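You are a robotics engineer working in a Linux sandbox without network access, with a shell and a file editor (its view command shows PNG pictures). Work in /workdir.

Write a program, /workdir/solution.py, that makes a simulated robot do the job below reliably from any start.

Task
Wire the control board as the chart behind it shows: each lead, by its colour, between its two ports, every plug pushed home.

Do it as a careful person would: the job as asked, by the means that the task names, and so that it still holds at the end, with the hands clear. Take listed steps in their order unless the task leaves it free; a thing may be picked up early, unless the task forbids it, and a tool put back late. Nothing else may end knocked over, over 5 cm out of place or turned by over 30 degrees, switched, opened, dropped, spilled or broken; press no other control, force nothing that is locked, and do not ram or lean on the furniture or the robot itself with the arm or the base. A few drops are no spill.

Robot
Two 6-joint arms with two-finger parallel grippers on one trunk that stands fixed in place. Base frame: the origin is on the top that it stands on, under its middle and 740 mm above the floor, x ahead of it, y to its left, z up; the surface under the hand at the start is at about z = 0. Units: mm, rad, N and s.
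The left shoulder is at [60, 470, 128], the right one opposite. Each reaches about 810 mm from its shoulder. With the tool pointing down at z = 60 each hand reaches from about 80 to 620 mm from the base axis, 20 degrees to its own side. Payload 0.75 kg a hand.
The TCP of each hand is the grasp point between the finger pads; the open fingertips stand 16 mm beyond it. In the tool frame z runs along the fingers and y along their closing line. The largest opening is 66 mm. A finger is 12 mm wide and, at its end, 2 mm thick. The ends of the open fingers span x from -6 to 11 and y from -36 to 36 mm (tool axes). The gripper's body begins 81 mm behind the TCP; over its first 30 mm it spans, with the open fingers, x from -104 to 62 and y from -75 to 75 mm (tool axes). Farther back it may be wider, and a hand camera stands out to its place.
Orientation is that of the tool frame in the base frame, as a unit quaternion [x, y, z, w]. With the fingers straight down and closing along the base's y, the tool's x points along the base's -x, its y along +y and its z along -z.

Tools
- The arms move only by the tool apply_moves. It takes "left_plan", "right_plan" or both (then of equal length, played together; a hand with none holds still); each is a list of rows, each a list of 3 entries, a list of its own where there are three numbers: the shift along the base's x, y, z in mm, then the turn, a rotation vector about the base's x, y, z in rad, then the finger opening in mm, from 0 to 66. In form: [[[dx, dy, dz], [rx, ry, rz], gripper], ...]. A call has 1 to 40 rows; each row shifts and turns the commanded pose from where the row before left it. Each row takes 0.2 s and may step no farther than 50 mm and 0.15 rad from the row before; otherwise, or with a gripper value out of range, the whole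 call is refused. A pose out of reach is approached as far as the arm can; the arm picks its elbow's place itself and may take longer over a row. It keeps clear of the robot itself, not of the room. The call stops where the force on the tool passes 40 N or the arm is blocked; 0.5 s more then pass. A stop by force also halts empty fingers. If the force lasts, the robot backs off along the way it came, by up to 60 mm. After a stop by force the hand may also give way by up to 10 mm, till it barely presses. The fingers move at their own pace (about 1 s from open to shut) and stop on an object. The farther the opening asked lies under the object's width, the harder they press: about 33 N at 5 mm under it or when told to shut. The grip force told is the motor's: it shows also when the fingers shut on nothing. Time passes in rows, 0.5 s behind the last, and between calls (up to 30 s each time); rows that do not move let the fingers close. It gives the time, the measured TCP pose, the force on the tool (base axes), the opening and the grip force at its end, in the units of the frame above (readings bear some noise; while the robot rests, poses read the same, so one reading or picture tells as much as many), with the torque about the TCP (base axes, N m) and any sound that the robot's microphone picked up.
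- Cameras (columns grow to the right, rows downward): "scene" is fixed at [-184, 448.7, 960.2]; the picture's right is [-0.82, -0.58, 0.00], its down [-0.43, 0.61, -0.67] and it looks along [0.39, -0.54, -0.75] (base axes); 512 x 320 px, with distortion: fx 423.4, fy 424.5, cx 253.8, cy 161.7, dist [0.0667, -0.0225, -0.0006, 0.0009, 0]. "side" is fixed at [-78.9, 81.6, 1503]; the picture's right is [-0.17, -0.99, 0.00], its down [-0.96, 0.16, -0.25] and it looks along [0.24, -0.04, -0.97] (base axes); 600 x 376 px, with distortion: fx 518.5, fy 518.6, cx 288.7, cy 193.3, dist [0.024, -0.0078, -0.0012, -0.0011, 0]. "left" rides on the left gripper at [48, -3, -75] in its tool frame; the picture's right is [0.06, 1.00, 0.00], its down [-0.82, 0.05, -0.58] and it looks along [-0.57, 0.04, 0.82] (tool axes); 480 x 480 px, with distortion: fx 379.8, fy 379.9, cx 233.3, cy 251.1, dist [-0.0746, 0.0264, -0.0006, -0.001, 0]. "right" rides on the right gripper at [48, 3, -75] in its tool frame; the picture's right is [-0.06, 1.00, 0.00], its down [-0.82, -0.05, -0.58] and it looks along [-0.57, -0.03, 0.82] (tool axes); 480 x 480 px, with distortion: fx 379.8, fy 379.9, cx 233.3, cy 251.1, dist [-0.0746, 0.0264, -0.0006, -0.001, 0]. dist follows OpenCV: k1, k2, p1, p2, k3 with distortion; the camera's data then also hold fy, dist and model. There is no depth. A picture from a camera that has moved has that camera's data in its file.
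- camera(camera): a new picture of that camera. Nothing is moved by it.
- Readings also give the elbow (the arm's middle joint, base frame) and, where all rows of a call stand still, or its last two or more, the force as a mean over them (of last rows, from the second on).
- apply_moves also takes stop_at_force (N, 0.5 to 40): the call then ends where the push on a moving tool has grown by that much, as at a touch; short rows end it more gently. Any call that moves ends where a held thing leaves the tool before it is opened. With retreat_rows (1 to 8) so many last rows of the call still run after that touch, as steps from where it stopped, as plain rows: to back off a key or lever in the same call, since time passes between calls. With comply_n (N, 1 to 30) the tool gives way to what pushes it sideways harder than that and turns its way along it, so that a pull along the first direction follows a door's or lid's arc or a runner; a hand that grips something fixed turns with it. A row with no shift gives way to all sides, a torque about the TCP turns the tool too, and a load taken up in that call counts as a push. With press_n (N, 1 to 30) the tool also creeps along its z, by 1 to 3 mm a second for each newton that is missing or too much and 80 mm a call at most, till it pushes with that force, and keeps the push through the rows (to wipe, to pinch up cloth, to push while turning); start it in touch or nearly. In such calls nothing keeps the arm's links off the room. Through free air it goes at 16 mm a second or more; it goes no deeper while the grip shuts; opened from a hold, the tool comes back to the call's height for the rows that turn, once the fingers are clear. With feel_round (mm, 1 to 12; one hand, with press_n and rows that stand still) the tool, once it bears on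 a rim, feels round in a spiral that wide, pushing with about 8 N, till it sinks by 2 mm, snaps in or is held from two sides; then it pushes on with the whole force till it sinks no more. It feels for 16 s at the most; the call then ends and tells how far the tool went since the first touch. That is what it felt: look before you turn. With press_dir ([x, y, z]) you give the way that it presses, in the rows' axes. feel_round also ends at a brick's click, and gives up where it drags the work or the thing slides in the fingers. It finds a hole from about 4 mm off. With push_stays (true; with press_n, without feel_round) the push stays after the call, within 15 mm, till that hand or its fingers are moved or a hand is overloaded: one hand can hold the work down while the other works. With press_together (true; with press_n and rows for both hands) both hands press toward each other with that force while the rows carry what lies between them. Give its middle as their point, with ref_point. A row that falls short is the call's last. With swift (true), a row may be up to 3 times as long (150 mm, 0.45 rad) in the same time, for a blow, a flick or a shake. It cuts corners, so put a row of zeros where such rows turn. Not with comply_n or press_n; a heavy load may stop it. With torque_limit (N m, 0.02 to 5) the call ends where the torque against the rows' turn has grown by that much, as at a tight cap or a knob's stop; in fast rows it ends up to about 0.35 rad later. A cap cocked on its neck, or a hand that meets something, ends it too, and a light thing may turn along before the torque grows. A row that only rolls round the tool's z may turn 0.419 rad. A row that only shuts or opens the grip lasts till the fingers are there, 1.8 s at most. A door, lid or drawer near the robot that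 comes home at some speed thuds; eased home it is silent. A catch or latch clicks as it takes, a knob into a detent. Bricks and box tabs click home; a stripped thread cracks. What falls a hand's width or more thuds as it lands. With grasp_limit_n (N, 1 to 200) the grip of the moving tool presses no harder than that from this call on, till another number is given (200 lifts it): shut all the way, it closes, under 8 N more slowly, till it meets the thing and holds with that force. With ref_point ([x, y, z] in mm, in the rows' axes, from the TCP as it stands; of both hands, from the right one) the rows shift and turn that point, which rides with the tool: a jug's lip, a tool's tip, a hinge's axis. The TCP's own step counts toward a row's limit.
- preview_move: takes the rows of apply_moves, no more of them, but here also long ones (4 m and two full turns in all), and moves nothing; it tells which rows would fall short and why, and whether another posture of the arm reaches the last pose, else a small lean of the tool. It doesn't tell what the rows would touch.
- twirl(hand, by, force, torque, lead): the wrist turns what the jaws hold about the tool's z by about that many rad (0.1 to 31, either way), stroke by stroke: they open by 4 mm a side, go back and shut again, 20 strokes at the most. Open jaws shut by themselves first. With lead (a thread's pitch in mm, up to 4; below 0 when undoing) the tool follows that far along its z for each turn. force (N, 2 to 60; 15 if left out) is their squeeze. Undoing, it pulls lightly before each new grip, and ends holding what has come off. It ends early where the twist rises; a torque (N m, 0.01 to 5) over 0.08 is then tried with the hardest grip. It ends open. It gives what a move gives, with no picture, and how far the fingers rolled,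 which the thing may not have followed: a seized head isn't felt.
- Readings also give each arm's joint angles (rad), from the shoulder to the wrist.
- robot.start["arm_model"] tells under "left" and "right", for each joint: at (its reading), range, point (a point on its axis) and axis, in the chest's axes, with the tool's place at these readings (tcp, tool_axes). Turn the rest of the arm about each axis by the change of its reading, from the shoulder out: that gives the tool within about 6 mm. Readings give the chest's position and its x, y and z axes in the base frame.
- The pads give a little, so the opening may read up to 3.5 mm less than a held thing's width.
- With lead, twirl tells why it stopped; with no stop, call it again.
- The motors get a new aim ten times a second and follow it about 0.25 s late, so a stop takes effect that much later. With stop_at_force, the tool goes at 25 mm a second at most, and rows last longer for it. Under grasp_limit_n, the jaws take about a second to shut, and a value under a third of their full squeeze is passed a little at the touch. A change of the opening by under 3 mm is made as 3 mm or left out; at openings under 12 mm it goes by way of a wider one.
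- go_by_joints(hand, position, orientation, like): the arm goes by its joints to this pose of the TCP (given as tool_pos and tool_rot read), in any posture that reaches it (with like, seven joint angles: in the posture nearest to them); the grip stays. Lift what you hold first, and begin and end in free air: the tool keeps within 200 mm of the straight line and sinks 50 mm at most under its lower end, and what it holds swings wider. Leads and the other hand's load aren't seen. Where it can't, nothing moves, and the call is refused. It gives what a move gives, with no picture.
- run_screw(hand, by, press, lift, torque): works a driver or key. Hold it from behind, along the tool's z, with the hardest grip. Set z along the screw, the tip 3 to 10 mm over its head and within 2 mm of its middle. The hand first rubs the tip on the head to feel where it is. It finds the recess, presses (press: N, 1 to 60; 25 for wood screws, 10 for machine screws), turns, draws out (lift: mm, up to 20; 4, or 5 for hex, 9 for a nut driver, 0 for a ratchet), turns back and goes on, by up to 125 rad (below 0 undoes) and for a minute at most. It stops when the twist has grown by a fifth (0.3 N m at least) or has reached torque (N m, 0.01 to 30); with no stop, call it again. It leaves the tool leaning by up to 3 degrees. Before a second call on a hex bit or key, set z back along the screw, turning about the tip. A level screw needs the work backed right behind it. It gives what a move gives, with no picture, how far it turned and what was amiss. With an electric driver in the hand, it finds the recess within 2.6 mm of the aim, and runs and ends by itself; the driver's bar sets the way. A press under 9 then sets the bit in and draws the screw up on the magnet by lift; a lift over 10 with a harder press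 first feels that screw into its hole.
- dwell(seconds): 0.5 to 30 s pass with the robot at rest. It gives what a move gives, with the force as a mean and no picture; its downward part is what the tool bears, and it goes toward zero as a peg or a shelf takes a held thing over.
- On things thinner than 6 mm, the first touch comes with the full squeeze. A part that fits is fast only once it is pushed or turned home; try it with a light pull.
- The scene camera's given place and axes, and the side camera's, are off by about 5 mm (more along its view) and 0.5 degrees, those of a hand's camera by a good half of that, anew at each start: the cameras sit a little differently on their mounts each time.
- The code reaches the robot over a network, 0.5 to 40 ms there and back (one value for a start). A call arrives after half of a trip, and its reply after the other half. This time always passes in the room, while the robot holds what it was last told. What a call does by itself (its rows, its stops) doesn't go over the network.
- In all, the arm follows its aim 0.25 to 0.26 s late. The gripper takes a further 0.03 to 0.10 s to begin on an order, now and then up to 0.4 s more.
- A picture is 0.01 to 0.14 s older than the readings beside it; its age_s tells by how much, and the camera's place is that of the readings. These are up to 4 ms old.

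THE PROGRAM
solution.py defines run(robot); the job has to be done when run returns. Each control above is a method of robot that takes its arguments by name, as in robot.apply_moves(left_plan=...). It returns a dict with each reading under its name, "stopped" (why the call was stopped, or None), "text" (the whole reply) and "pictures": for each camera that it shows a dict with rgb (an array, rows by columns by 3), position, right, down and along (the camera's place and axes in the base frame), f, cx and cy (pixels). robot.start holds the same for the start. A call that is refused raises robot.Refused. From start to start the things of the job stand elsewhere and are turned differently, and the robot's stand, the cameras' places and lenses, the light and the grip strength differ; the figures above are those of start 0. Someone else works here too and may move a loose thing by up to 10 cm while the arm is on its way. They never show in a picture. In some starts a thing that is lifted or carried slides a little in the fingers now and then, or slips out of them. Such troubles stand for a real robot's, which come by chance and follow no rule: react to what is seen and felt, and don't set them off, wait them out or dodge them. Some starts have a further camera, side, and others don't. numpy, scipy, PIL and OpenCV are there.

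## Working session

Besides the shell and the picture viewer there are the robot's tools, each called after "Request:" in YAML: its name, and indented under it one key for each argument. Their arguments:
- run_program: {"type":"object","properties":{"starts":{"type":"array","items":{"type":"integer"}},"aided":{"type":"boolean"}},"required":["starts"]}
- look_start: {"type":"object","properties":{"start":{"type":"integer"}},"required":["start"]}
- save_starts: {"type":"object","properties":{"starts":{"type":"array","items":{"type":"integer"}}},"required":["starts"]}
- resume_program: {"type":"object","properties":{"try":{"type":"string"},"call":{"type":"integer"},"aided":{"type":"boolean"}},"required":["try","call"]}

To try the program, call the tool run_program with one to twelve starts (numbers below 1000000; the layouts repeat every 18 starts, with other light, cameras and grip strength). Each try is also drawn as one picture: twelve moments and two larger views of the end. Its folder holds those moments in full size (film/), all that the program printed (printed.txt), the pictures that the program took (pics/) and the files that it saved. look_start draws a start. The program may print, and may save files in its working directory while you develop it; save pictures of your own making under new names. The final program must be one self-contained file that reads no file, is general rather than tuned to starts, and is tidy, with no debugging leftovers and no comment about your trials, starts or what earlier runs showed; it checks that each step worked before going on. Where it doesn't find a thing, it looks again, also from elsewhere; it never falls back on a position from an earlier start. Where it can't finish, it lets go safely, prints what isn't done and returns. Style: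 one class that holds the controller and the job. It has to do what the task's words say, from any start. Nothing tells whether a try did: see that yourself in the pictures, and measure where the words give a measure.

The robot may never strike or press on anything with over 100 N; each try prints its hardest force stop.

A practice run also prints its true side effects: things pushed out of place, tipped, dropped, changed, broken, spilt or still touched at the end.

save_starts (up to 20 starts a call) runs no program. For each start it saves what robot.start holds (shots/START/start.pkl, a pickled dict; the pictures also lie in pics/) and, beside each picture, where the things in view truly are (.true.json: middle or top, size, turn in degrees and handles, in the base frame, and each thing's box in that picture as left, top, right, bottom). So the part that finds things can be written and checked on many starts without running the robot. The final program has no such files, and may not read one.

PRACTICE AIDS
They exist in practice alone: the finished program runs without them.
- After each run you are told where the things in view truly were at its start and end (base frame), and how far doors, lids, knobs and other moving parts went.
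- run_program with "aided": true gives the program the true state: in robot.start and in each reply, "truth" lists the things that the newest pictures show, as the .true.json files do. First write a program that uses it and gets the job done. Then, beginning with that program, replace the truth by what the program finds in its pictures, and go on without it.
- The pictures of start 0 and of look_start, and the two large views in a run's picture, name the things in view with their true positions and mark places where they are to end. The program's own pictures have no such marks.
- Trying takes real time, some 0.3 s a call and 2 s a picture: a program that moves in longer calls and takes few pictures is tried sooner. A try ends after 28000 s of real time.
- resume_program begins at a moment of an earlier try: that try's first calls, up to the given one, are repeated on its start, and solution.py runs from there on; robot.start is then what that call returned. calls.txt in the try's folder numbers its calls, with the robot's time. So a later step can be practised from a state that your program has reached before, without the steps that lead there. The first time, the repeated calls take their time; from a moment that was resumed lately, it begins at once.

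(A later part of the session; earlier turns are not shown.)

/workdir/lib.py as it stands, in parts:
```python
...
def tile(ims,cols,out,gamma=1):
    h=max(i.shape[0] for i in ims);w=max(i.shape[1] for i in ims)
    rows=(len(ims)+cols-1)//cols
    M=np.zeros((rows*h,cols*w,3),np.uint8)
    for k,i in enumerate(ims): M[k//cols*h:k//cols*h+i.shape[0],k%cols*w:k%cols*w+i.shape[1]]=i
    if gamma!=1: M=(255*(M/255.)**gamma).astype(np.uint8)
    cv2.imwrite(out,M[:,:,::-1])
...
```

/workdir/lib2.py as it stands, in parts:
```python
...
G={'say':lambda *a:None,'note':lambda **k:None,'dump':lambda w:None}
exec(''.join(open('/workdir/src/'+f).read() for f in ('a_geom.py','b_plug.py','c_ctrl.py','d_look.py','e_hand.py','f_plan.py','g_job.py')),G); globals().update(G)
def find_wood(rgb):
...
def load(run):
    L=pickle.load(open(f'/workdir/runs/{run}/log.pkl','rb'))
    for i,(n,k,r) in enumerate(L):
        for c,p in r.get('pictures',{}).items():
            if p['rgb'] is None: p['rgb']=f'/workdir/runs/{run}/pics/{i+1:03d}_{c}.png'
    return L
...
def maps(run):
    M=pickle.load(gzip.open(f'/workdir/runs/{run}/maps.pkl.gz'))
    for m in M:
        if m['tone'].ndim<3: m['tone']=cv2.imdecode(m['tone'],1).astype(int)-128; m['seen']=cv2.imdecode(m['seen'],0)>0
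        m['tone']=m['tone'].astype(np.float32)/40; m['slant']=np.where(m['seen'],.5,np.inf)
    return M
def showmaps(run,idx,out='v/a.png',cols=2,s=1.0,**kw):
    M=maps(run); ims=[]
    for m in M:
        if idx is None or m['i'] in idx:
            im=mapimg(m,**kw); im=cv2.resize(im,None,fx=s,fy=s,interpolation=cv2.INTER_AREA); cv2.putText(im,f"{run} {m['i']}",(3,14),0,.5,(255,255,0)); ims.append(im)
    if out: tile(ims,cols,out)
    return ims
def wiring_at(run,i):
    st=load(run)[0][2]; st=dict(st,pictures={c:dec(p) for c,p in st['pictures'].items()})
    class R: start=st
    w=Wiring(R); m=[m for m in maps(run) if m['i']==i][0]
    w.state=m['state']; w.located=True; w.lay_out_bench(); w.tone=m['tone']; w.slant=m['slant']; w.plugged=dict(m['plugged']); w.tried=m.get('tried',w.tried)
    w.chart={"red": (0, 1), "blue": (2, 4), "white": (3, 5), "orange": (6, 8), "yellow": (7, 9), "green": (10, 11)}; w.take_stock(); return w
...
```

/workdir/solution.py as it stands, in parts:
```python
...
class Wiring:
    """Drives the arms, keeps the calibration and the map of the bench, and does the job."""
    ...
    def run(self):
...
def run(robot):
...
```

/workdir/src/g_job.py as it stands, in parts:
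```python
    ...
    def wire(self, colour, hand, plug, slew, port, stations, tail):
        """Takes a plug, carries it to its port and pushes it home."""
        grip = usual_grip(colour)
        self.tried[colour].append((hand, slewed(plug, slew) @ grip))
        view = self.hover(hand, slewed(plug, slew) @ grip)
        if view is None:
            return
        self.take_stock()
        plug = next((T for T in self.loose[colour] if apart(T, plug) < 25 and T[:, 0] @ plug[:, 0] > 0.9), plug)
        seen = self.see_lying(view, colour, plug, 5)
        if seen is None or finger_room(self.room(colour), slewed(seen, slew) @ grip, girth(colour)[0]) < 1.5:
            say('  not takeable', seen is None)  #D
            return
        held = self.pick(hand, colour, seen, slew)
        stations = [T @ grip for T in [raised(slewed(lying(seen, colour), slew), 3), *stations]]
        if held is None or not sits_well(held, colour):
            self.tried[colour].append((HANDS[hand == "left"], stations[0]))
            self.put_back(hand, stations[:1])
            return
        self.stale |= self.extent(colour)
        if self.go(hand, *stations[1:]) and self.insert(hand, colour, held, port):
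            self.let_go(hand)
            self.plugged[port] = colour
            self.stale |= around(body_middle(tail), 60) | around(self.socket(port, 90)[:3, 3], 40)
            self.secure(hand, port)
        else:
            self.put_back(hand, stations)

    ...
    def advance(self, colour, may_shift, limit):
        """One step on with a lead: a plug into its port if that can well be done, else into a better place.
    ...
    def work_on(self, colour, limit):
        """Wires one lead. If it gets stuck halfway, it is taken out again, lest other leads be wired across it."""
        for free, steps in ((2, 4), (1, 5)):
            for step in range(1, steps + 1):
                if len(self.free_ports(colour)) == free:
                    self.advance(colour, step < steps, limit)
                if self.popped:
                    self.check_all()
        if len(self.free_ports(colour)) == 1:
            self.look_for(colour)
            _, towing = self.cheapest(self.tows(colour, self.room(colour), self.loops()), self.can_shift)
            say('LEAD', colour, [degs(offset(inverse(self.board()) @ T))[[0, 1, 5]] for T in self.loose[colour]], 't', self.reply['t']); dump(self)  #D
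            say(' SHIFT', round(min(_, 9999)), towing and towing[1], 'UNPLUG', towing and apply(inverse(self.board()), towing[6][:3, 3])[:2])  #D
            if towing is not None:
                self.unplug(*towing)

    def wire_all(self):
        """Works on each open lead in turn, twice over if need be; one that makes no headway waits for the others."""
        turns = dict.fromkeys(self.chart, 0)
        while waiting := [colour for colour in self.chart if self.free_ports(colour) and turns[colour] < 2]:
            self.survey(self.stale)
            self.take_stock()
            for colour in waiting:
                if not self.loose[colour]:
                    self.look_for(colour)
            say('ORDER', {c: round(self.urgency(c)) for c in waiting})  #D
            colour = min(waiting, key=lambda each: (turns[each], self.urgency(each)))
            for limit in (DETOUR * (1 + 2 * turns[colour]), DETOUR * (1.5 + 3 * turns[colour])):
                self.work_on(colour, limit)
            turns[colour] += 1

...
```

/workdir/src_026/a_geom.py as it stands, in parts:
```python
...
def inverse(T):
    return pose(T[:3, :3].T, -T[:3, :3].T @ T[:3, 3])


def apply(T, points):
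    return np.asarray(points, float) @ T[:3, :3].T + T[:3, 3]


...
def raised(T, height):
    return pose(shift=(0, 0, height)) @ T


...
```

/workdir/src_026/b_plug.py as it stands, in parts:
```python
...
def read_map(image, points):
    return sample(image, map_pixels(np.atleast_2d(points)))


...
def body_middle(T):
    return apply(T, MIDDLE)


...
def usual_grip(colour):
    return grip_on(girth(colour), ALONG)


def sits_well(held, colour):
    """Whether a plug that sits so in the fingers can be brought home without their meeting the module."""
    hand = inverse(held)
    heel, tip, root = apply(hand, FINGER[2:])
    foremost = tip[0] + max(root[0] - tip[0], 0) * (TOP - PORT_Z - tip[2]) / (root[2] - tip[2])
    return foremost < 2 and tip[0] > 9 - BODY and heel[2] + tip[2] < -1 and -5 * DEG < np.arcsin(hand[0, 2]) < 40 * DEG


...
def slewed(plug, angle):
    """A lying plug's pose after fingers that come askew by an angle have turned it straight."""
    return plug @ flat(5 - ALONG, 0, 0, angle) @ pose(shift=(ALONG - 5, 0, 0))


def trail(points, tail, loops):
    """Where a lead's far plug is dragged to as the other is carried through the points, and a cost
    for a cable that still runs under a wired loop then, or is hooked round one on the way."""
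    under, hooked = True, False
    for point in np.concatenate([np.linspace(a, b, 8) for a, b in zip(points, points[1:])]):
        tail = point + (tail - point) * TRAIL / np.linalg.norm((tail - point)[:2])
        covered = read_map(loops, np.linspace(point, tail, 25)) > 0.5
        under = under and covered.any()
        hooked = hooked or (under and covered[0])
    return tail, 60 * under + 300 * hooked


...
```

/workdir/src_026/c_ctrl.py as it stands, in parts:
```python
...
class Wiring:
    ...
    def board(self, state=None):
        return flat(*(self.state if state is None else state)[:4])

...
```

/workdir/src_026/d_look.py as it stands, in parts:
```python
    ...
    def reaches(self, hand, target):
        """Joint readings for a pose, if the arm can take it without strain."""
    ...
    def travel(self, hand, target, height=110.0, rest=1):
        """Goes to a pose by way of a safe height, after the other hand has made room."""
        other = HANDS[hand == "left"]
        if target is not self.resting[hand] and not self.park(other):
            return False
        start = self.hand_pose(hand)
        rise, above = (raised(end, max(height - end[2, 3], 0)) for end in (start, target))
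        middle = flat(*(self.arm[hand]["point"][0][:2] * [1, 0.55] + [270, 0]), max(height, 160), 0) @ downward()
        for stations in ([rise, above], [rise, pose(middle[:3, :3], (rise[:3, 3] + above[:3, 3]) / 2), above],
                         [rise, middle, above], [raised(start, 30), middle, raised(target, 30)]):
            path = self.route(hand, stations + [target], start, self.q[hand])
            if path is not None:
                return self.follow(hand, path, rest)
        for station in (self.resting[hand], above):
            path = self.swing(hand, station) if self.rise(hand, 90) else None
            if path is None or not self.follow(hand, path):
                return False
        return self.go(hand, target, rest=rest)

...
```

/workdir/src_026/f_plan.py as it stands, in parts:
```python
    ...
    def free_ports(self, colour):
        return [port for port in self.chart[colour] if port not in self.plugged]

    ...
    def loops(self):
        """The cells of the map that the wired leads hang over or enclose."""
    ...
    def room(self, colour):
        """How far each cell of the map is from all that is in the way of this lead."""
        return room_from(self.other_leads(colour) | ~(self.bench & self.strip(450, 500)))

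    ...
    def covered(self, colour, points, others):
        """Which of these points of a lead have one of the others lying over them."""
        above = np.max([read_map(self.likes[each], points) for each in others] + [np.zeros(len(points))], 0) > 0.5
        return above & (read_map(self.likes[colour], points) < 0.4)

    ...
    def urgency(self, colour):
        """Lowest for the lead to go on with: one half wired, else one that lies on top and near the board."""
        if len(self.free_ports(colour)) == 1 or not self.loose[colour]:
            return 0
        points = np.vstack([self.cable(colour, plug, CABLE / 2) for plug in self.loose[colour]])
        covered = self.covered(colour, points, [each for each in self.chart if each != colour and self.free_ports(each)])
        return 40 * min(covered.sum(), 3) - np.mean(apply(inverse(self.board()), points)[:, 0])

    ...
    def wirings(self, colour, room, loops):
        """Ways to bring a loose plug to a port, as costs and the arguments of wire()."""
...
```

View /workdir/v/a.png

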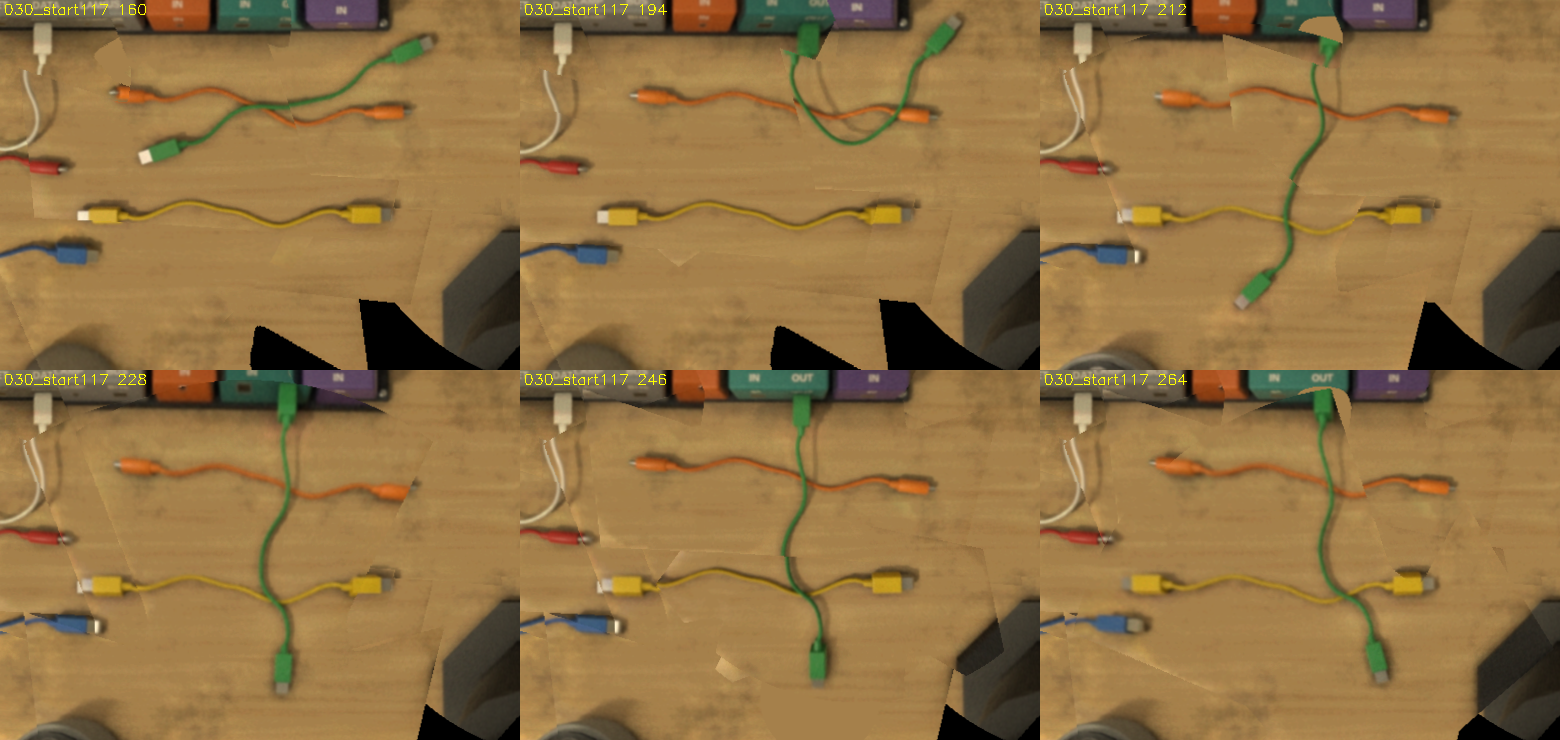

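```bash
cd /workdir && python -c "
from lib2 import *
L=load('030_start108')
for i in range(60,73):
    n,k,r=L[i]; h=[x for x in ('left','right') if x+'_plan' in k]
    print(i,n,k.get('camera') or (h[0],len(k[h[0]+'_plan'])), r.get('t'), h and (np.round(r[h[0]+'_tool_pos']), np.round(r[h[0]+'_joint angles'],2)), r['stopped'])
w=wiring_at('030_start108',64); col='white'; room=w.room(col); loops=w.loops()
for c,a in sorted((x for x in w.wirings(col,room,loops) if x[0]<np.inf),key=lambda x:x[0])[:1]:
    T=slewed(a[2],a[3])@usual_grip(col); print(c,a[1],w.reaches(a[1],T),w.reaches(a[1],raised(T,50)),w.reaches(a[1],raised(T,110-T[2,3])),w.reaches(a[1],raised(T,80)), T[:3,3])
"
```

```text
60 apply_moves ('left', 20) 119.1 (array([375.,   3., 236.]), array([0.93, 0.68, 0.  , 0.54, 0.12, 1.69, 2.52])) None
61 camera left None [] None
62 apply_moves ('left', 18) 123.5 (array([320., 401., 234.]), array([ 0.25, -0.32,  0.  ,  1.88,  0.01,  1.55,  0.22])) None
63 apply_moves ('right', 20) 128.1 (array([ 376., -163.,  239.]), array([ 0.87,  0.51,  0.  ,  0.83, -0.26,  2.06, -0.76])) None
64 camera right None [] None
65 apply_moves ('right', 20) 134.1 (array([ 325., -407.,  244.]), array([ 0.27, -0.28,  0.  ,  1.81, -0.05,  1.62,  0.28])) None
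66 apply_moves ('right', 28) 140.8 (array([ 374., -144.,  239.]), array([ 0.96,  0.4 ,  0.  ,  1.02, -0.36,  1.82, -1.44])) None
67 camera right None [] None
68 apply_moves ('right', 22) 155.3 (array([ 325., -407.,  241.]), array([ 0.27, -0.28,  0.  ,  1.83, -0.04,  1.6 ,  0.28])) None
69 apply_moves ('right', 28) 161.8 (array([ 372., -150.,  240.]), array([ 0.95,  0.37,  0.  ,  1.06, -0.35,  1.8 , -1.43])) None
70 camera right None [] None
71 apply_moves ('right', 40) 185.6 (array([358.,  -1., 104.]), array([ 0.98,  0.63,  0.  ,  1.06,  0.08,  1.29, -0.41])) None
72 apply_moves ('right', 7) 187.6 (array([368.,  59.,  77.]), array([ 1.  ,  0.89,  0.  ,  0.69,  0.13,  1.36, -0.68])) None
96.90472651582995 right [ 1.01  0.93  0.81  0.11  1.21 -0.58] [ 1.01  0.9   0.7   0.1   1.35 -0.56] None [ 1.01  0.9   0.59  0.1   1.46 -0.55] [367.    66.12  18.74]
```

```bash
cd /workdir && cat > sub.py <<'E'
def sub(f,a,b,n=1):
    f='/workdir/src/'+f; s=open(f).read(); assert s.count(a)>=1,(f,a); assert n==0 or s.count(a)==1,('ambiguous',f,a); open(f,'w').write(s.replace(a,b))
E
python - <<'E'
from sub import sub
sub('g_job.py','self.advance(colour, step < steps, limit)','self.advance(colour, step < steps, limit if free == 1 else np.inf)')
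sub('g_job.py','''        """Wires one lead. If it gets stuck halfway, it is taken out again, lest other leads be wired across it."""''',
'''        """Wires one lead. If the second plug takes steps that cost more than the limit, or too many, the first
        is taken out again, lest other leads be wired across this one."""''')
sub('b_plug.py','hooked = hooked or (under and covered[0])','hooked = hooked or (under and covered[1])')
sub('f_plan.py','''        """Lowest for the lead to go on with: one half wired, else one that lies on top and near the board."""''',
'''        """Lowest for the lead to go on with: one half wired, else one that lies on top, near the board or with
        one plug already in a wired loop."""''')
sub('f_plan.py','''        return 40 * min(covered.sum(), 3) - np.mean(apply(inverse(self.board()), points)[:, 0])''',
'''        enclosed = read_map(self.loops(), [body_middle(plug) for plug in self.loose[colour]]).max()
        return 40 * min(covered.sum(), 3) - 30 * enclosed - np.mean(apply(inverse(self.board()), points)[:, 0])''')
sub('f_plan.py','''        if len(self.free_ports(colour)) == 1 or not self.loose[colour]:
            return 0''','''        if len(self.free_ports(colour)) == 1 or not self.loose[colour]:
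            return -np.inf''')
sub('g_job.py',"{c: round(self.urgency(c)) for c in waiting}","{c: np.round(self.urgency(c)) for c in waiting}")
sub('d_look.py',"for station in (self.resting[hand], above):","for station in (self.resting[hand], target if self.reaches(hand, above) is None else above):")
E
python t_plan2.py 030_start111:214 030_start111:482 030_start117:160 030_start108:143; python -c "
from lib2 import *
for i in (132,214):
    w=wiring_at('030_start111',i); print({c:round(w.urgency(c)) for c in w.chart if w.free_ports(c)})"; cat src/a_geom.py | sed -n 1,75p
```

```text
   030_start111:214 ['orange:r8 c484 s0'] 7.8
   030_start111:482 ['orange:r6 c250 s-0'] 5.9
   030_start117:160 ['green:r10 c109 s-0'] 0.7
   030_start108:143 ['orange:r6 c88 s-0'] 0.5
{'red': 171, 'blue': 257, 'white': 56, 'orange': 31, 'yellow': 67}
{'red': 94, 'blue': 256, 'orange': 29, 'yellow': 66}
"""Wires the control board as the chart behind it shows."""
import itertools

import cv2
import numpy as np
from scipy.linalg import block_diag
from scipy.spatial.transform import Rotation

HANDS = ("left", "right")
DEG = np.pi / 180
OPEN = 66.0

# The board, in its own frame: the origin lies on the bench under the middle of the modules'
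# front faces; x points into them, y to the left, z up.
TOP, DEPTH, FEET, PLATE, LIP, PORT_Z, BOARD_END = 48.0, 63.0, 4.0, 8.0, 4.0, 24.0, 325.0
WOOD, BLACK = (165, 128, 75), (28, 28, 28)
MODULES = (  # y, width, colour, width of the printed name, and its ink's middle from y
    (282, 58, (175, 140, 30), 41, 1.9), (202, 90, (180, 170, 150), 39, 0.7), (122, 58, (45, 43, 40), 40, -0.1),
    (0, 174, (110, 110, 105), 82, -0.2), (-122, 58, (190, 90, 30), 34, -0.6), (-202, 90, (35, 115, 105), 38, 0.6),
    (-282, 58, (80, 50, 115), 42, 0.0))
PORTS = (  # y, kind, label
    (282, "round", "OUT"), (223, "round", "POWER"), (181, "square", "NET"), (122, "flat", "DATA"),
    (63, "square", "NET"), (21, "flat", "DATA"), (-21, "round", "LAMP"), (-63, "square", "BUS"),
    (-122, "round", "IN"), (-181, "square", "IN"), (-223, "square", "OUT"), (-282, "square", "IN"))
LABELS = {  # width, and the ink's middle from the label's: to the left, upward
    "OUT": (19, 0.5, 0.2), "POWER": (29, 0.0, 0.2), "NET": (18, 1.0, 0.2), "DATA": (23, 0.6, 0.0),
    "LAMP": (26, -0.7, -0.1), "BUS": (18.5, 0.5, -0.1), "IN": (9, 0.15, 0.0)}
MOUTHS = {"round": (8.0, 8.0), "square": (14.5, 11.0), "flat": (14.6, 7.2)}

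# The chart leans back behind the board and shows it at this scale.
CHART_FOOT, CHART_LEAN, CHART_SCALE = 109.0, 25 * DEG, 0.85
INKS = {  # the hues of its lines against the paper: logarithms of red and of blue over green
    "red": (0.9, 0.0), "orange": (0.52, -0.68), "white": (0.0, 0.0), "blue": (-0.38, 0.55), "yellow": (0.11, -1.15),
    "green": (-0.76, -0.48)}

# A finger's outline in the hand's frame, y counted outward from its pad.
FINGER = np.array([(17.0, 16.5, -15.0), (11.8, 1.0, 15.6), (11.5, 0.0, 15.6), (1.7, 0.0, 16.0), (-17.3, 5.6, -35.0)])

# The map of the bench, in the base frame, one cell to the millimetre.
MAP_X, MAP_Y = np.arange(-20.0, 540.0), np.arange(-720.0, 720.0)
CELLS = np.stack(np.meshgrid(MAP_X, MAP_Y, [0.0], indexing="ij"), -1)[:, :, 0]

# A wall may stand beside the bench: elbows and hands go no farther than this past the board's ends.
SIDE_ROOM = 170.0
# Heights of a hand, and how far it then has to keep from the axis of its own shoulder.
SHOULDER_ROOM = (16, 70, 140, 240), (207, 188, 110, 0)

# Half of the band within which friction holds each joint, what each metre of reach adds to it,
# and the joints' stiffness in N m per rad.
STICTION = np.array([0.13, 0.15, 0.25, 0.25, 0.25, 0.15]) * DEG
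STICTION_BY_REACH = np.array([0.0, 1.8, 0.35, 0.0, 0.0, 0.0]) * DEG
STIFFNESS = np.array([170.0, 150.0, 400.0, 50.0, 150.0, 20.0])


# ---------------------------------------------------------------------------- geometry

def pose(turn=(0, 0, 0), shift=(0, 0, 0)):
    """A 4 x 4 pose from a rotation vector (or matrix) and a shift."""
    T = np.eye(4)
    turn = np.array(turn, float)
    T[:3, :3] = turn if turn.ndim == 2 else cv2.Rodrigues(turn)[0]
    T[:3, 3] = shift
    return T


def inverse(T):
    return pose(T[:3, :3].T, -T[:3, :3].T @ T[:3, 3])


def apply(T, points):
    return np.asarray(points, float) @ T[:3, :3].T + T[:3, 3]


def rotvec(R):
    return Rotation.from_matrix(R[:3, :3]).as_rotvec()
```

View /workdir/v/a.png

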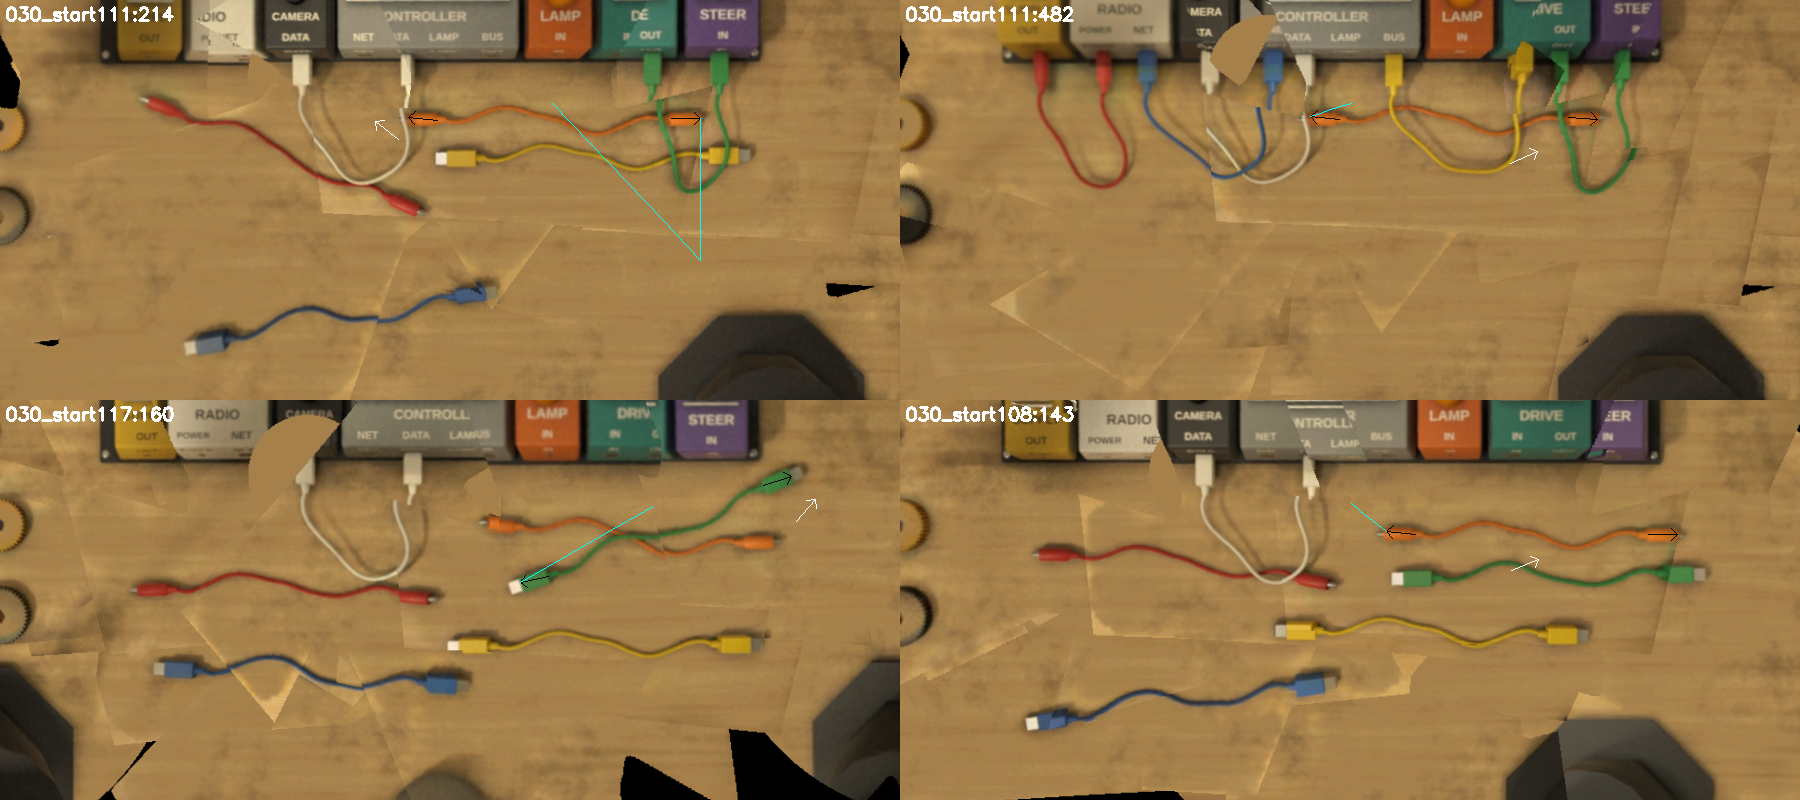

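```bash
cd /workdir && cat > final.sh <<'E'
#!/bin/bash
cd /workdir
cat src/{a_geom,b_plug,c_ctrl,d_look,e_hand,f_plan,g_job}.py | grep -v '#D$' > solution.py
printf '\n\ndef run(robot):\n    Wiring(robot).run()\n' >> solution.py
python lint.py solution.py
E
chmod +x final.sh; cat > lint.py <<'E'
import ast,sys,builtins,symtable,collections
src=open(sys.argv[1]).read(); tree=ast.parse(src)
glob=set(dir(builtins))
for n in tree.body:
    for m in ([n] if isinstance(n,(ast.FunctionDef,ast.ClassDef)) else ast.walk(n)):
        if isinstance(m,(ast.FunctionDef,ast.ClassDef)): glob.add(m.name)
        elif isinstance(m,ast.Name) and isinstance(m.ctx,ast.Store): glob.add(m.id)
        elif isinstance(m,ast.alias): glob.add((m.asname or m.name).split('.')[0])
def walk(t):
    for s in t.get_symbols():
        if s.is_global() and s.is_referenced() and s.get_name() not in glob: print('undefined',s.get_name(),'in',t.get_name())
    for c in t.get_children(): walk(c)
walk(symtable.symtable(src,'s','exec'))
loads=collections.Counter(m.id for m in ast.walk(tree) if isinstance(m,ast.Name) and isinstance(m.ctx,ast.Load))
attrs=collections.Counter(m.attr for m in ast.walk(tree) if isinstance(m,ast.Attribute) and isinstance(m.ctx,ast.Load))
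for g in glob-set(dir(builtins)):
    if not loads[g] and g!='run': print('unused global',g)
for f in ast.walk(tree):
    if isinstance(f,ast.FunctionDef):
        used={m.id for m in ast.walk(f) if isinstance(m,ast.Name) and isinstance(m.ctx,ast.Load)}
        st={m.id for m in ast.walk(f) if isinstance(m,ast.Name) and isinstance(m.ctx,ast.Store)}|{a.arg for a in f.args.args}
        for v in st-used-{'_','__','self'}: print('unused',v,'in',f.name)
    if isinstance(f,ast.ClassDef):
        meth={m.name for m in f.body if isinstance(m,ast.FunctionDef)}
        stored={m.attr for m in ast.walk(f) if isinstance(m,ast.Attribute) and isinstance(m.ctx,ast.Store)}
        for m in (meth|stored):
            if not attrs[m] and m!='__init__': print('unused member',m)
        for m in ast.walk(f):
            if isinstance(m,ast.Attribute) and isinstance(m.value,ast.Name) and m.value.id=='self' and m.attr not in meth|stored|{'SLOT'}: print('unknown member',m.attr)
L=src.split('\n'); print(len(L),'lines; longest',max(map(len,L)),'; over 120:',sum(len(l)>120 for l in L))
E
./final.sh; sed -n 75,466p src/a_geom.py
```

```text
unused colour in sits_well
1934 lines; longest 138 ; over 120: 31
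    return Rotation.from_matrix(R[:3, :3]).as_rotvec()


def nudge(z):
    """A small pose from three shifts and three turns."""
    return pose(z[3:6], z[:3])


def offset(T):
    """The inverse of nudge."""
    return np.r_[T[:3, 3], rotvec(T)]


def gap(A, B):
    """Shift and turn from pose A to pose B, in the axes that both are given in."""
    return np.r_[B[:3, 3] - A[:3, 3], rotvec(B[:3, :3] @ A[:3, :3].T)]


def flat(x, y, z, yaw):
    return pose((0, 0, yaw), (x, y, z))


def raised(T, height):
    return pose(shift=(0, 0, height)) @ T


def heading(T):
    return np.arctan2(T[1, 0], T[0, 0])


def wrap(angle):
    return (angle + np.pi) % (2 * np.pi) - np.pi


def downward(lean=0.0):
    """The hand pointing down, its camera behind it, its fingers leaning ahead (+x) by lean."""
    return pose((0, -lean, 0)) @ pose((0, np.pi, 0))


def spread(*sigmas):
    """A covariance from three spreads in mm and three in degrees."""
    return np.diag((np.array(sigmas, float) * [1, 1, 1, DEG, DEG, DEG]) ** 2)


def chain(arm, q):
    """How each joint's axis, and last the tool, is displaced at joint angles q."""
    links = [np.eye(4)]
    for axis, point, angle in zip(arm["axis"], arm["point"], q - arm["at"]):
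        R = cv2.Rodrigues(axis * angle)[0]
        links.append(links[-1] @ pose(R, point - R @ point))
    return np.array(links)


def forward(arm, q):
    """The tool's pose at joint angles q, and the Jacobian of its shift and turn."""
    links = chain(arm, q)
    T = links[-1] @ arm["tool"]
    axes, points = (np.einsum("nij,nj->ni", links[:-1, :3, :3], arm[key]) for key in ("axis", "point"))
    return T, np.vstack([np.cross(axes, T[:3, 3] - points - links[:-1, :3, 3]).T, axes.T])


def solve(arm, target, q):
    """Joint angles near q that put the tool at target, or None."""
    q = np.array(q, float)
    weight = np.array([1, 1, 1, 200, 200, 200.0])
    for _ in range(10):
        T, J = forward(arm, q)
        miss, J = gap(T, target) * weight, J * weight[:, None]
        if np.abs(miss).max() < 0.01:
            return q
        step = np.linalg.solve(J.T @ J + 4 * np.eye(6), J.T @ miss)
        q = np.clip(q + step * min(1, 0.5 / np.abs(step).max()), *arm["range"].T)
    return None


def project(view, points):
    """Pixels of points given in the camera's frame."""
    points = np.asarray(points, float)
    depth = np.maximum(points[..., 2], 5.0)
    x, y = np.clip(points[..., 0] / depth, -3, 3), np.clip(points[..., 1] / depth, -3, 3)
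    k1, k2, p1, p2 = view["dist"][:4]
    r2 = np.minimum(x * x + y * y, 1.5)
    scale = 1 + k1 * r2 + k2 * r2 * r2
    return np.stack([view["f"] * (x * scale + 2 * p1 * x * y + p2 * (r2 + 2 * x * x)) + view["cx"],
                     view["fy"] * (y * scale + p1 * (r2 + 2 * y * y) + 2 * p2 * x * y) + view["cy"]], -1)


def sample(image, pixels):
    pixels = np.asarray(pixels, np.float32)
    if pixels.ndim == 2:
        return sample(image, pixels[:, None])[:, 0]
    return cv2.remap(image, pixels[..., 0], pixels[..., 1], cv2.INTER_LINEAR)


def camera_pose(picture):
    u, _, v = np.linalg.svd(np.array([picture["right"], picture["down"], picture["along"]], float).T)
    return pose(u @ v, picture["position"])


def fit(view, T, prior, measure, rounds, guess=(0,) * 6, bloom=1e-3):
    """Refines T (a thing's pose in the camera's frame) under a prior covariance in the thing's frame.

    measure(T, round) gives points of the thing, the pixels where they are seen, the direction in
    which each is measured and its spread; bloom is the spread of an error that all of them share.
    Returns the change, its covariance and the residuals.
    """
    z, stiffness = np.r_[guess, 0.0], np.linalg.inv(block_diag(prior, bloom ** 2))
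    normal, residual = stiffness, np.zeros(0)
    steps = np.diag([1e-2] * 3 + [1e-4] * 3 + [1e-2])
    for each in rounds:
        found = measure(T @ nudge(z), each)
        if len(found) == 0:
            return np.zeros(6), prior, np.zeros(0)
        points, seen, direction, sigma = found[:, :3], found[:, 3:5], found[:, 5:7], found[:, 7]

        def misses(change):
            return (np.sum((project(view, apply(T @ nudge(change), points)) - seen) * direction, 1) + change[6]) / sigma

        residual = misses(z)
        J = np.array([(misses(z + step) - residual) / step.sum() for step in steps]).T
        for softness in (8, 4, 2, 1.5, 1.5):
            weight = 1 / (1 + (residual / softness) ** 2)
            normal = J.T @ (J * weight[:, None]) + stiffness
            z = z - np.linalg.solve(normal, J.T @ (residual * weight) + stiffness @ z)
            residual = misses(z)
    return z[:6], np.linalg.inv(normal)[:6, :6], residual


def find_edges(view, T, edges, reach, sigma, least=0.4):
    """Looks across a thing's edges for steps of the expected colour.

    Each row of edges holds a point, the edge's direction, a direction to its inner side and the
    colour step (inner less outer, in roots of the values). Returns rows as fit() takes them.
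    """
    points, along, inward, contrast = edges[:, :3], edges[:, 3:6], edges[:, 6:9], edges[:, 9:]
    pixels = project(view, apply(T, points))
    tangent = project(view, apply(T, points + along)) - pixels
    across = np.c_[-tangent[:, 1], tangent[:, 0]] / (np.linalg.norm(tangent, axis=1)[:, None] + 1e-9)
    across *= np.sign(np.sum(across * (project(view, apply(T, points + inward)) - pixels), 1))[:, None]
    ticks = np.arange(-reach - 1.5, reach + 1.6, 0.5)
    line = pixels[:, None] + across[:, None] * ticks[None, :, None]
    shade = np.einsum("nkc,nc->nk", sample(view["root"], line), contrast / np.linalg.norm(contrast, axis=1)[:, None])
    free = sample(view["free"], line) > 0.99
    step = (shade[:, 4:] - shade[:, :-4]) * (free[:, 4:] & free[:, :-4])
    best = step[:, 1:-1].argmax(1) + 1
    before, peak, after = (step[np.arange(len(step)), best + k] for k in (-1, 0, 1))
    good = (peak > least) & (before > 0) & (after > 0) & (peak >= np.maximum(before, after))
    good &= sample(view["free"], pixels) > 0.99
    place = ticks[best + 2] + 0.25 * (before - after) / np.minimum(before - 2 * peak + after, -1e-6)
    return np.c_[points, pixels + across * place[:, None], across, np.full(len(points), sigma)][good]


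def edge_rows(start, end, inward, inner, outer, pitch=6.0, margin=4.0):
    """Points along a straight edge, as find_edges() takes them."""
    start, end = np.array(start, float), np.array(end, float)
    length = np.linalg.norm(end - start)
    along = (end - start) / length
    return [np.r_[start + along * s, along, inward, np.sqrt(inner) - np.sqrt(outer)]
            for s in np.linspace(margin, length - margin, max(2, int(length / pitch)))]


# ---------------------------------------------------------------------------- the fingers

def finger_outline(opening, side):
    return FINGER * [1, side, 1] + [0, side * opening / 2, 0]


def free_of_fingers(view, mount, opening, margin=3):
    """1 where the picture is not covered by the fingers."""
    height, width = view["rgb"].shape[:2]
    free = np.ones((height, width), np.uint8)
    for side in (-1, 1):
        far, *tip, root = project(view, apply(inverse(mount), finger_outline(opening, side)))
        far, root = tip[0] + 8 * (far - tip[0]), tip[-1] + 3 * (root - tip[-1])
        outline = np.array([far, *tip, root, (far[0], root[1])])
        cv2.fillPoly(free, [np.int32(outline * 4)], 0, shift=2)
    free[[0, -1]], free[:, [0, -1]] = 0, 0
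    return cv2.erode(free, np.ones((2 * margin + 1,) * 2, np.uint8)).astype(np.float32)


def find_mount(views, mount):
    """The camera's pose in the frame of the fingers, from their outline in several pictures."""
    brightest = np.max([view["root"] for view in views], 0)
    view = dict(views[0], root=brightest, free=np.ones(brightest.shape[:2], np.float32))
    rows = []
    for side in (-1, 1):
        far, back, tip, front, root = finger_outline(view["opening"], side)
        rows += edge_rows(back, (back + far) / 2, (0, side, -3), BLACK, WOOD, 2, 1.5)
        rows += edge_rows(tip, front, (0, side, 0), BLACK, WOOD, 1, 1.5)
        rows += edge_rows(front, (front + root) / 2, (0, side, 0), BLACK, WOOD, 3, 1.5)
    z, _, residual = fit(view, inverse(mount), spread(4, 4, 4, 0.3, 0.3, 0.3),
                         lambda T, reach: find_edges(view, T, np.array(rows), reach, reach / 5, 0.8), (30, 15, 6, 3))
    if np.sum(np.abs(residual) < 2) < len(rows) / 2:
        return None
    return inverse(inverse(mount) @ nudge(z))


# ---------------------------------------------------------------------------- the board

def board_edges():
    rows = edge_rows((-LIP, -BOARD_END, FEET), (-LIP, BOARD_END, FEET), (0, 0, 1), BLACK, WOOD)
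    for y, width, colour, _, _ in MODULES:
        colour = np.array(colour)
        if colour.max() < 60:
            continue
        rows += edge_rows((0, y - width / 2, PLATE), (0, y + width / 2, PLATE), (0, 0, 1), colour, BLACK)
        for side in (-1, 1):
            end = y + side * width / 2
            rows += edge_rows((0, end, PLATE), (0, end, TOP), (0, -side, 0), colour, colour * 0.3)
            rows += edge_rows((0, end, TOP), (0.6 * DEPTH, end, TOP), (0, -side, 0), colour, colour * 0.3)
    return np.array(rows)


def board_marks():
    """The ports and the printing: middle, its ink's offset, upward direction, width and height."""
    marks = []
    for y, kind, label in PORTS:
        width, aside, up = LABELS[label]
        marks.append(((0, y, PORT_Z), (0, 0), (0, 0, 1), *MOUTHS[kind]))
        marks.append(((0, y, 40.0), (aside, up), (0, 0, 1), width, 7.0))
        marks.append(((10.3, y, TOP + 0.25), (aside, up), (1, 0, 0), width, 7.0))
    return marks + [((28.4, y, TOP + 0.25), (aside, 0), (1, 0, 0), width, 9.0) for y, _, _, width, aside in MODULES]


BOARD_EDGES, BOARD_MARKS = board_edges(), board_marks()


def find_marks(view, T, sigma):
    """Finds the middles of the ports and labels near where T puts them; rows as fit() takes them."""
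    rows, eye = [], inverse(T)[:3, 3]
    left = np.array([0.0, 1.0, 0.0])
    for index, (middle, ink, up, width, height) in enumerate(BOARD_MARKS):
        middle, up = np.array(middle, float), np.array(up, float)
        sight = eye - middle
        distance = np.linalg.norm(sight)
        if sight @ np.cross(up, left) * view["f"] < 0.45 * distance ** 2 or index in view.get("hidden", ()):
            continue
        a = np.arange(-width / 2 - 3, width / 2 + 3.1, 0.4)
        b = np.arange(-height / 2 - 2, height / 2 + 2.1, 0.4)
        place = middle
        for _ in range(2):
            pixels = project(view, apply(T, place + a[None, :, None] * left + b[:, None, None] * up))
            shown = sample(view["free"], pixels).min(0) > 0.99
            whole = shown[4:-4].all()
            if shown.sum() < 25 or (not whole and index % 3 == 0 and index < 36):
                break
            patch = sample(view["log"], pixels)[:, shown]
            low, high = (cv2.blur(rim.mean(0, keepdims=True), (9, 1)) for rim in (patch[:2], patch[-2:]))
            share = np.linspace(0, 1, len(b))[:, None, None]
            ink_depth = np.linalg.norm(patch - low * (1 - share) - high * share, axis=-1)
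            full = np.percentile(ink_depth, 93)
            if full < 0.15:
                break
            weight = np.clip(ink_depth / full - 0.3, 0, 0.5)
            move = np.array([weight.sum(0) @ a[shown], weight.sum(1) @ b]) / weight.sum()
            place = place + (move[0] - ink[0]) * whole * left + move[1] * up
        else:
            breadth = np.sqrt(weight.sum(1) @ (b - move[1]) ** 2 / weight.sum()) / height
            if not 0.17 < breadth < 0.42 or abs(move[1]) > 0.8 or np.linalg.norm(low - high, axis=-1).max() > 0.6:
                continue
            seen = place + (ink[0] if whole else move[0]) * left
            point = middle + (ink[0] if whole else move[0]) * left + ink[1] * whole * up
            pixel, to_left, to_up = project(view, apply(T, [seen, seen + left, seen + up]))
            for line, size in ((to_left - pixel, 1 if whole else 3), (to_up - pixel, 1 + width / 15 if whole else 0)):
                if size:
                    rows.append(np.r_[point, pixel, np.array([-line[1], line[0]]) / np.linalg.norm(line), sigma * size, index])
    return np.array(rows)


def sketch_board(view, T, shrink, border):
    """A coarse drawing of the board at T, with its coverage as a fourth channel."""
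    size = np.array(view["rgb"].shape[:2]) // shrink + 2 * border
    image = np.zeros((*size, 4), np.uint8)

    def face(corners, colour):
        corners = apply(T, corners)
        if corners[:, 2].min() > 15:
            pixels = project(view, corners) / shrink + border
            cv2.fillConvexPoly(image, np.int32(pixels * 8), [int(v) for v in colour] + [255], 8, 3)

    for y in range(-340, 340, 20):
        face([(-25, y, 0), (DEPTH + 40, y, 0), (DEPTH + 40, y + 20, 0), (-25, y + 20, 0)], WOOD)
    for y in np.arange(-BOARD_END, BOARD_END, 26):
        face([(-LIP, y, FEET), (DEPTH + LIP, y, PLATE), (DEPTH + LIP, y + 26, PLATE), (-LIP, y + 26, FEET)], BLACK)
    eye = inverse(T)[:3, 3]
    for y, width, colour, _, _ in sorted(MODULES, key=lambda module: -abs(module[0] - eye[1])):
        a, b, colour = y - width / 2, y + width / 2, np.array(colour)
        for end in (a, b):
            face([(0, end, PLATE), (DEPTH, end, PLATE), (DEPTH, end, TOP), (0, end, TOP)], colour * 0.5)
        face([(0, a, PLATE), (0, b, PLATE), (0, b, TOP), (0, a, TOP)], colour * 0.85)
        face([(0, a, TOP), (0, b, TOP), (DEPTH, b, TOP), (DEPTH, a, TOP)], colour)
    return image.astype(np.float32)


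def correlate(image, shown, pattern, covered):
    """Normalised correlation of a masked pattern over a masked image, and the overlap's area."""
    def slide(a, b):
        return cv2.matchTemplate(np.ascontiguousarray(a, np.float32), np.ascontiguousarray(b, np.float32), cv2.TM_CCORR)

    area = slide(shown, covered) + 1
    both = first = second = 0
    for k in range(3):
        a, b = image[..., k] * shown, pattern[..., k] * covered
        sum_a, sum_b = slide(a, covered), slide(shown, b)
        both = both + slide(a, b) - sum_a * sum_b / area
        first = first + slide(a * image[..., k], covered) - sum_a ** 2 / area
        second = second + slide(shown, b * pattern[..., k]) - sum_b ** 2 / area
    return both / np.sqrt(np.maximum(first * second, 1.0)), area


def match_board(view, T, border):
    """Rolls and swings the camera till the drawing of the board fits the picture; also gives the score."""
    shrink = 4
    picture = cv2.resize(view["root"], None, fx=1 / shrink, fy=1 / shrink, interpolation=cv2.INTER_AREA)
    free = cv2.resize(view["free"], None, fx=1 / shrink, fy=1 / shrink, interpolation=cv2.INTER_AREA) > 0.99
    best = (-1.0, T)
    for roll in np.arange(-8, 9, 2) * DEG:
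        rolled = pose((0, 0, roll)) @ T
        sketch = sketch_board(view, rolled, shrink, border)
        score, area = correlate(np.sqrt(sketch[..., :3]), sketch[..., 3] / 255, picture, free)
        score *= area > 1200
        row, column = np.unravel_index(score.argmax(), score.shape)
        if score[row, column] > best[0]:
            swing = np.array([row - border, border - column, 0]) * shrink / view["f"]
            best = (score[row, column], pose(swing) @ rolled)
    return best


def overhead(view, xs, ys, z):
    """Pixels of a level grid, whether the picture shows them, and how far the eye is off each point's plumb line."""
    points = np.stack([*np.meshgrid(xs, ys, indexing="ij"), np.full((len(xs), len(ys)), z)], -1)
    seen = apply(inverse(view["eye"]), points)
    pixels = project(view, seen)
    shown = (sample(view["free"], pixels) > 0.99) & (seen[..., 2] > 30)
    return pixels, shown, np.linalg.norm(points[..., :2] - view["eye"][:2, 3], axis=-1) / (view["eye"][2, 3] - z)


def spot_board(view):
    """The likeliest places and yaws of the board, from its modules' colours."""
    cell, reach = 5.0, 70
    xs, ys = (view["eye"][k, 3] + cell * np.arange(-150, 151) for k in (0, 1))
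    pixels, shown, slant = overhead(view, xs, ys, TOP)
    picture, shown = sample(cv2.blur(view["root"], (5, 5)), pixels), shown & (slant < 1.1)
    u, v = np.meshgrid(*[cell * np.arange(-reach, reach + 1)] * 2, indexing="ij")
    found, places = [], []
    for yaw in np.arange(-28, 29, 4) * DEG:
        x, y = u * np.cos(yaw) + v * np.sin(yaw), v * np.cos(yaw) - u * np.sin(yaw)
        pattern = np.zeros((*x.shape, 3)) + WOOD
        for middle, width, colour, _, _ in MODULES:
            pattern[(np.abs(y - middle) < width / 2 + 3) & (x > -20) & (x < DEPTH)] = colour
        covered = (x > -45) & (x < DEPTH + 20) & (np.abs(y) < BOARD_END + 20)
        score, area = correlate(picture, shown, np.sqrt(pattern), covered)
        score *= np.minimum(area / 1100, 1)
        for _ in range(2):
            i, j = np.unravel_index(score.argmax(), score.shape)
            found.append((score[i, j], xs[i + reach], ys[j + reach], 0.0, yaw))
            score[max(i - 12, 0):i + 12, max(j - 12, 0):j + 12] = 0
    for score, *place in sorted(found, reverse=True):
        if score > 0.4 and all(np.hypot(place[0] - other[0], place[1] - other[1]) > 60 for other in places):
            places.append(np.array(place))
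    return places[:3]


# ---------------------------------------------------------------------------- the chart

def read_lines(view, sheet):
    """The colour of the line that leaves each port of the chart, for those that the picture shows.

    The sheet's frame lies at the middle of its foot; the drawing is found by the modules' boxes.
    """
    ups, ys, leeway = np.arange(185, 300), np.arange(-275, 276), 30
    pattern = np.full((len(ups), len(ys), 3), 200.0)
    for y, width, colour, _, _ in MODULES:
        pattern[np.ix_(np.abs(ups - 254) < 37, np.abs(ys - CHART_SCALE * y) < CHART_SCALE * width / 2)] = colour
    for y, _, _ in PORTS:
        pattern[np.ix_(np.abs(ups - 225) < 7, np.abs(ys - CHART_SCALE * y) < 7)] = BLACK
    y, up = np.meshgrid(*(np.arange(axis[0] - leeway, axis[-1] + leeway + 1) for axis in (ys, ups)))
    pixels = project(view, apply(inverse(view["eye"]) @ sheet, np.stack([0 * y, y, up], -1)))
    shown = sample(view["free"], pixels) > 0.99
    score, area = correlate(sample(view["root"], pixels), shown, np.sqrt(pattern), np.ones(pattern.shape[:2]))
    row, column = np.unravel_index(np.argmax(score * (area > 8000)), score.shape)
    band, shown = sample(view["log"], pixels)[row:row + 24], shown[row:row + 24].all(0)
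    lines = {}
    for port, (y, _, _) in enumerate(PORTS):
        middle = column + int(CHART_SCALE * y - ys[0])
        profile = np.median(band[:, middle - 20:middle + 21], 0)
        tone = cv2.blur((profile - np.percentile(profile, 70, 0))[None], (3, 1))[0, 14:27]
        red, green, blue = tone[np.ptp(tone, axis=1).argmax()]
        miss, colour = min((np.hypot(red - green - ink[0], blue - green - ink[1]), each) for each, ink in INKS.items())
        if score[row, column] > 0.6 and shown[middle - 20:middle + 21].all() and miss < 0.45:
            lines[port] = colour
    return lines
```

```bash
cd /workdir && python - <<'E'
from sub import sub
sub('b_plug.py','def sits_well(held, colour):','def sits_well(held):')
sub('g_job.py','sits_well(held, colour)','sits_well(held)')
sub('e_hand.py','sits_well(held, colour)','sits_well(held)')
E
./sm2.sh 026_start57 200 | grep green | head -5 | cut -c1-120; grep -E "^\[(574|592)\]" runs/026_start57/out.txt | cut -c1-150; ./sm2.sh 026_start60 200 | grep yellow | head -7 | cut -c1-120;  python -c "
from lib2 import *
M=[m['i'] for m in maps('026_start57')]; k=M.index(574)
N=[m['i'] for m in maps('026_start60')]; j=N.index(354)
ims=showmaps('026_start57',M[k-1:k+3],out=None,x0=-300,x1=30,y0=-360,y1=60)+showmaps('026_start60',[N[j-1],354,N[N.index(773)-1],773],out=None,x0=-300,x1=30,y0=-330,y1=90)
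tile(ims,4,'v/a.png')"
```

```text
[64] green -64 -394 -102 -31 -106 78 t 124 | WIRE 82 right 11 0 g15.0 P S p11:1.0:-0.3
[96] green -27 -96 43 t 166 | SHIFT 62 right UNPLUG p11:1.0:-0.1 g15.0 <!! heard: pop>
[522] green -51 73 -107 -153 195 -143 t 874 | WIRE 539 right 11 0 g15.0 P S p11:1.0:0.7
[574] green -18 -194 -23 t 966 | SHIFT 91 right 5 inf g0.3 g0.3
[592] green -223 -162 121 t 1000 | SHIFT 59 right 5 inf g1.5
[574] LEAD green [array([ -18.3, -194.2,  -23.3])] t 966.0
[574]  SHIFT 91 right 5.0 inf [-121.1 -192.9 -145.1 -240.1 -169.8 -100. ] 94.95615926749755
[592] LEAD green [array([-223. , -161.9,  120.7])] t 999.9
[592]  SHIFT 59 right 5.0 inf [-195.9 -207.5 -165.4 -178.2 -203.7 -114.7] 108.70111414962925
[323] yellow -160 -346 -90 -164 -54 90 t 526 | WIRE 51 right 7 0 g15.0 P S p7:1.0:0.3
[354] yellow -194 -244 -120 t 566 | SHIFT 58 right UNPLUG p7:1.0:0.2 g15.0 <!! heard: pop>
[736] yellow -120 -94 -96 -185 177 126 t 1152 | WIRE 75 right 7 0 g15.0 P S p7:0.88:0.3
[773] yellow -92 -66 -180 t 1222 <NO WAY>
[775] yellow -95 -65 174 t 1227 <NO WAY>
[777] yellow -95 -69 -180 t 1230 <NO WAY>
[779] yellow -94 -66 174 t 1234 <NO WAY>
```

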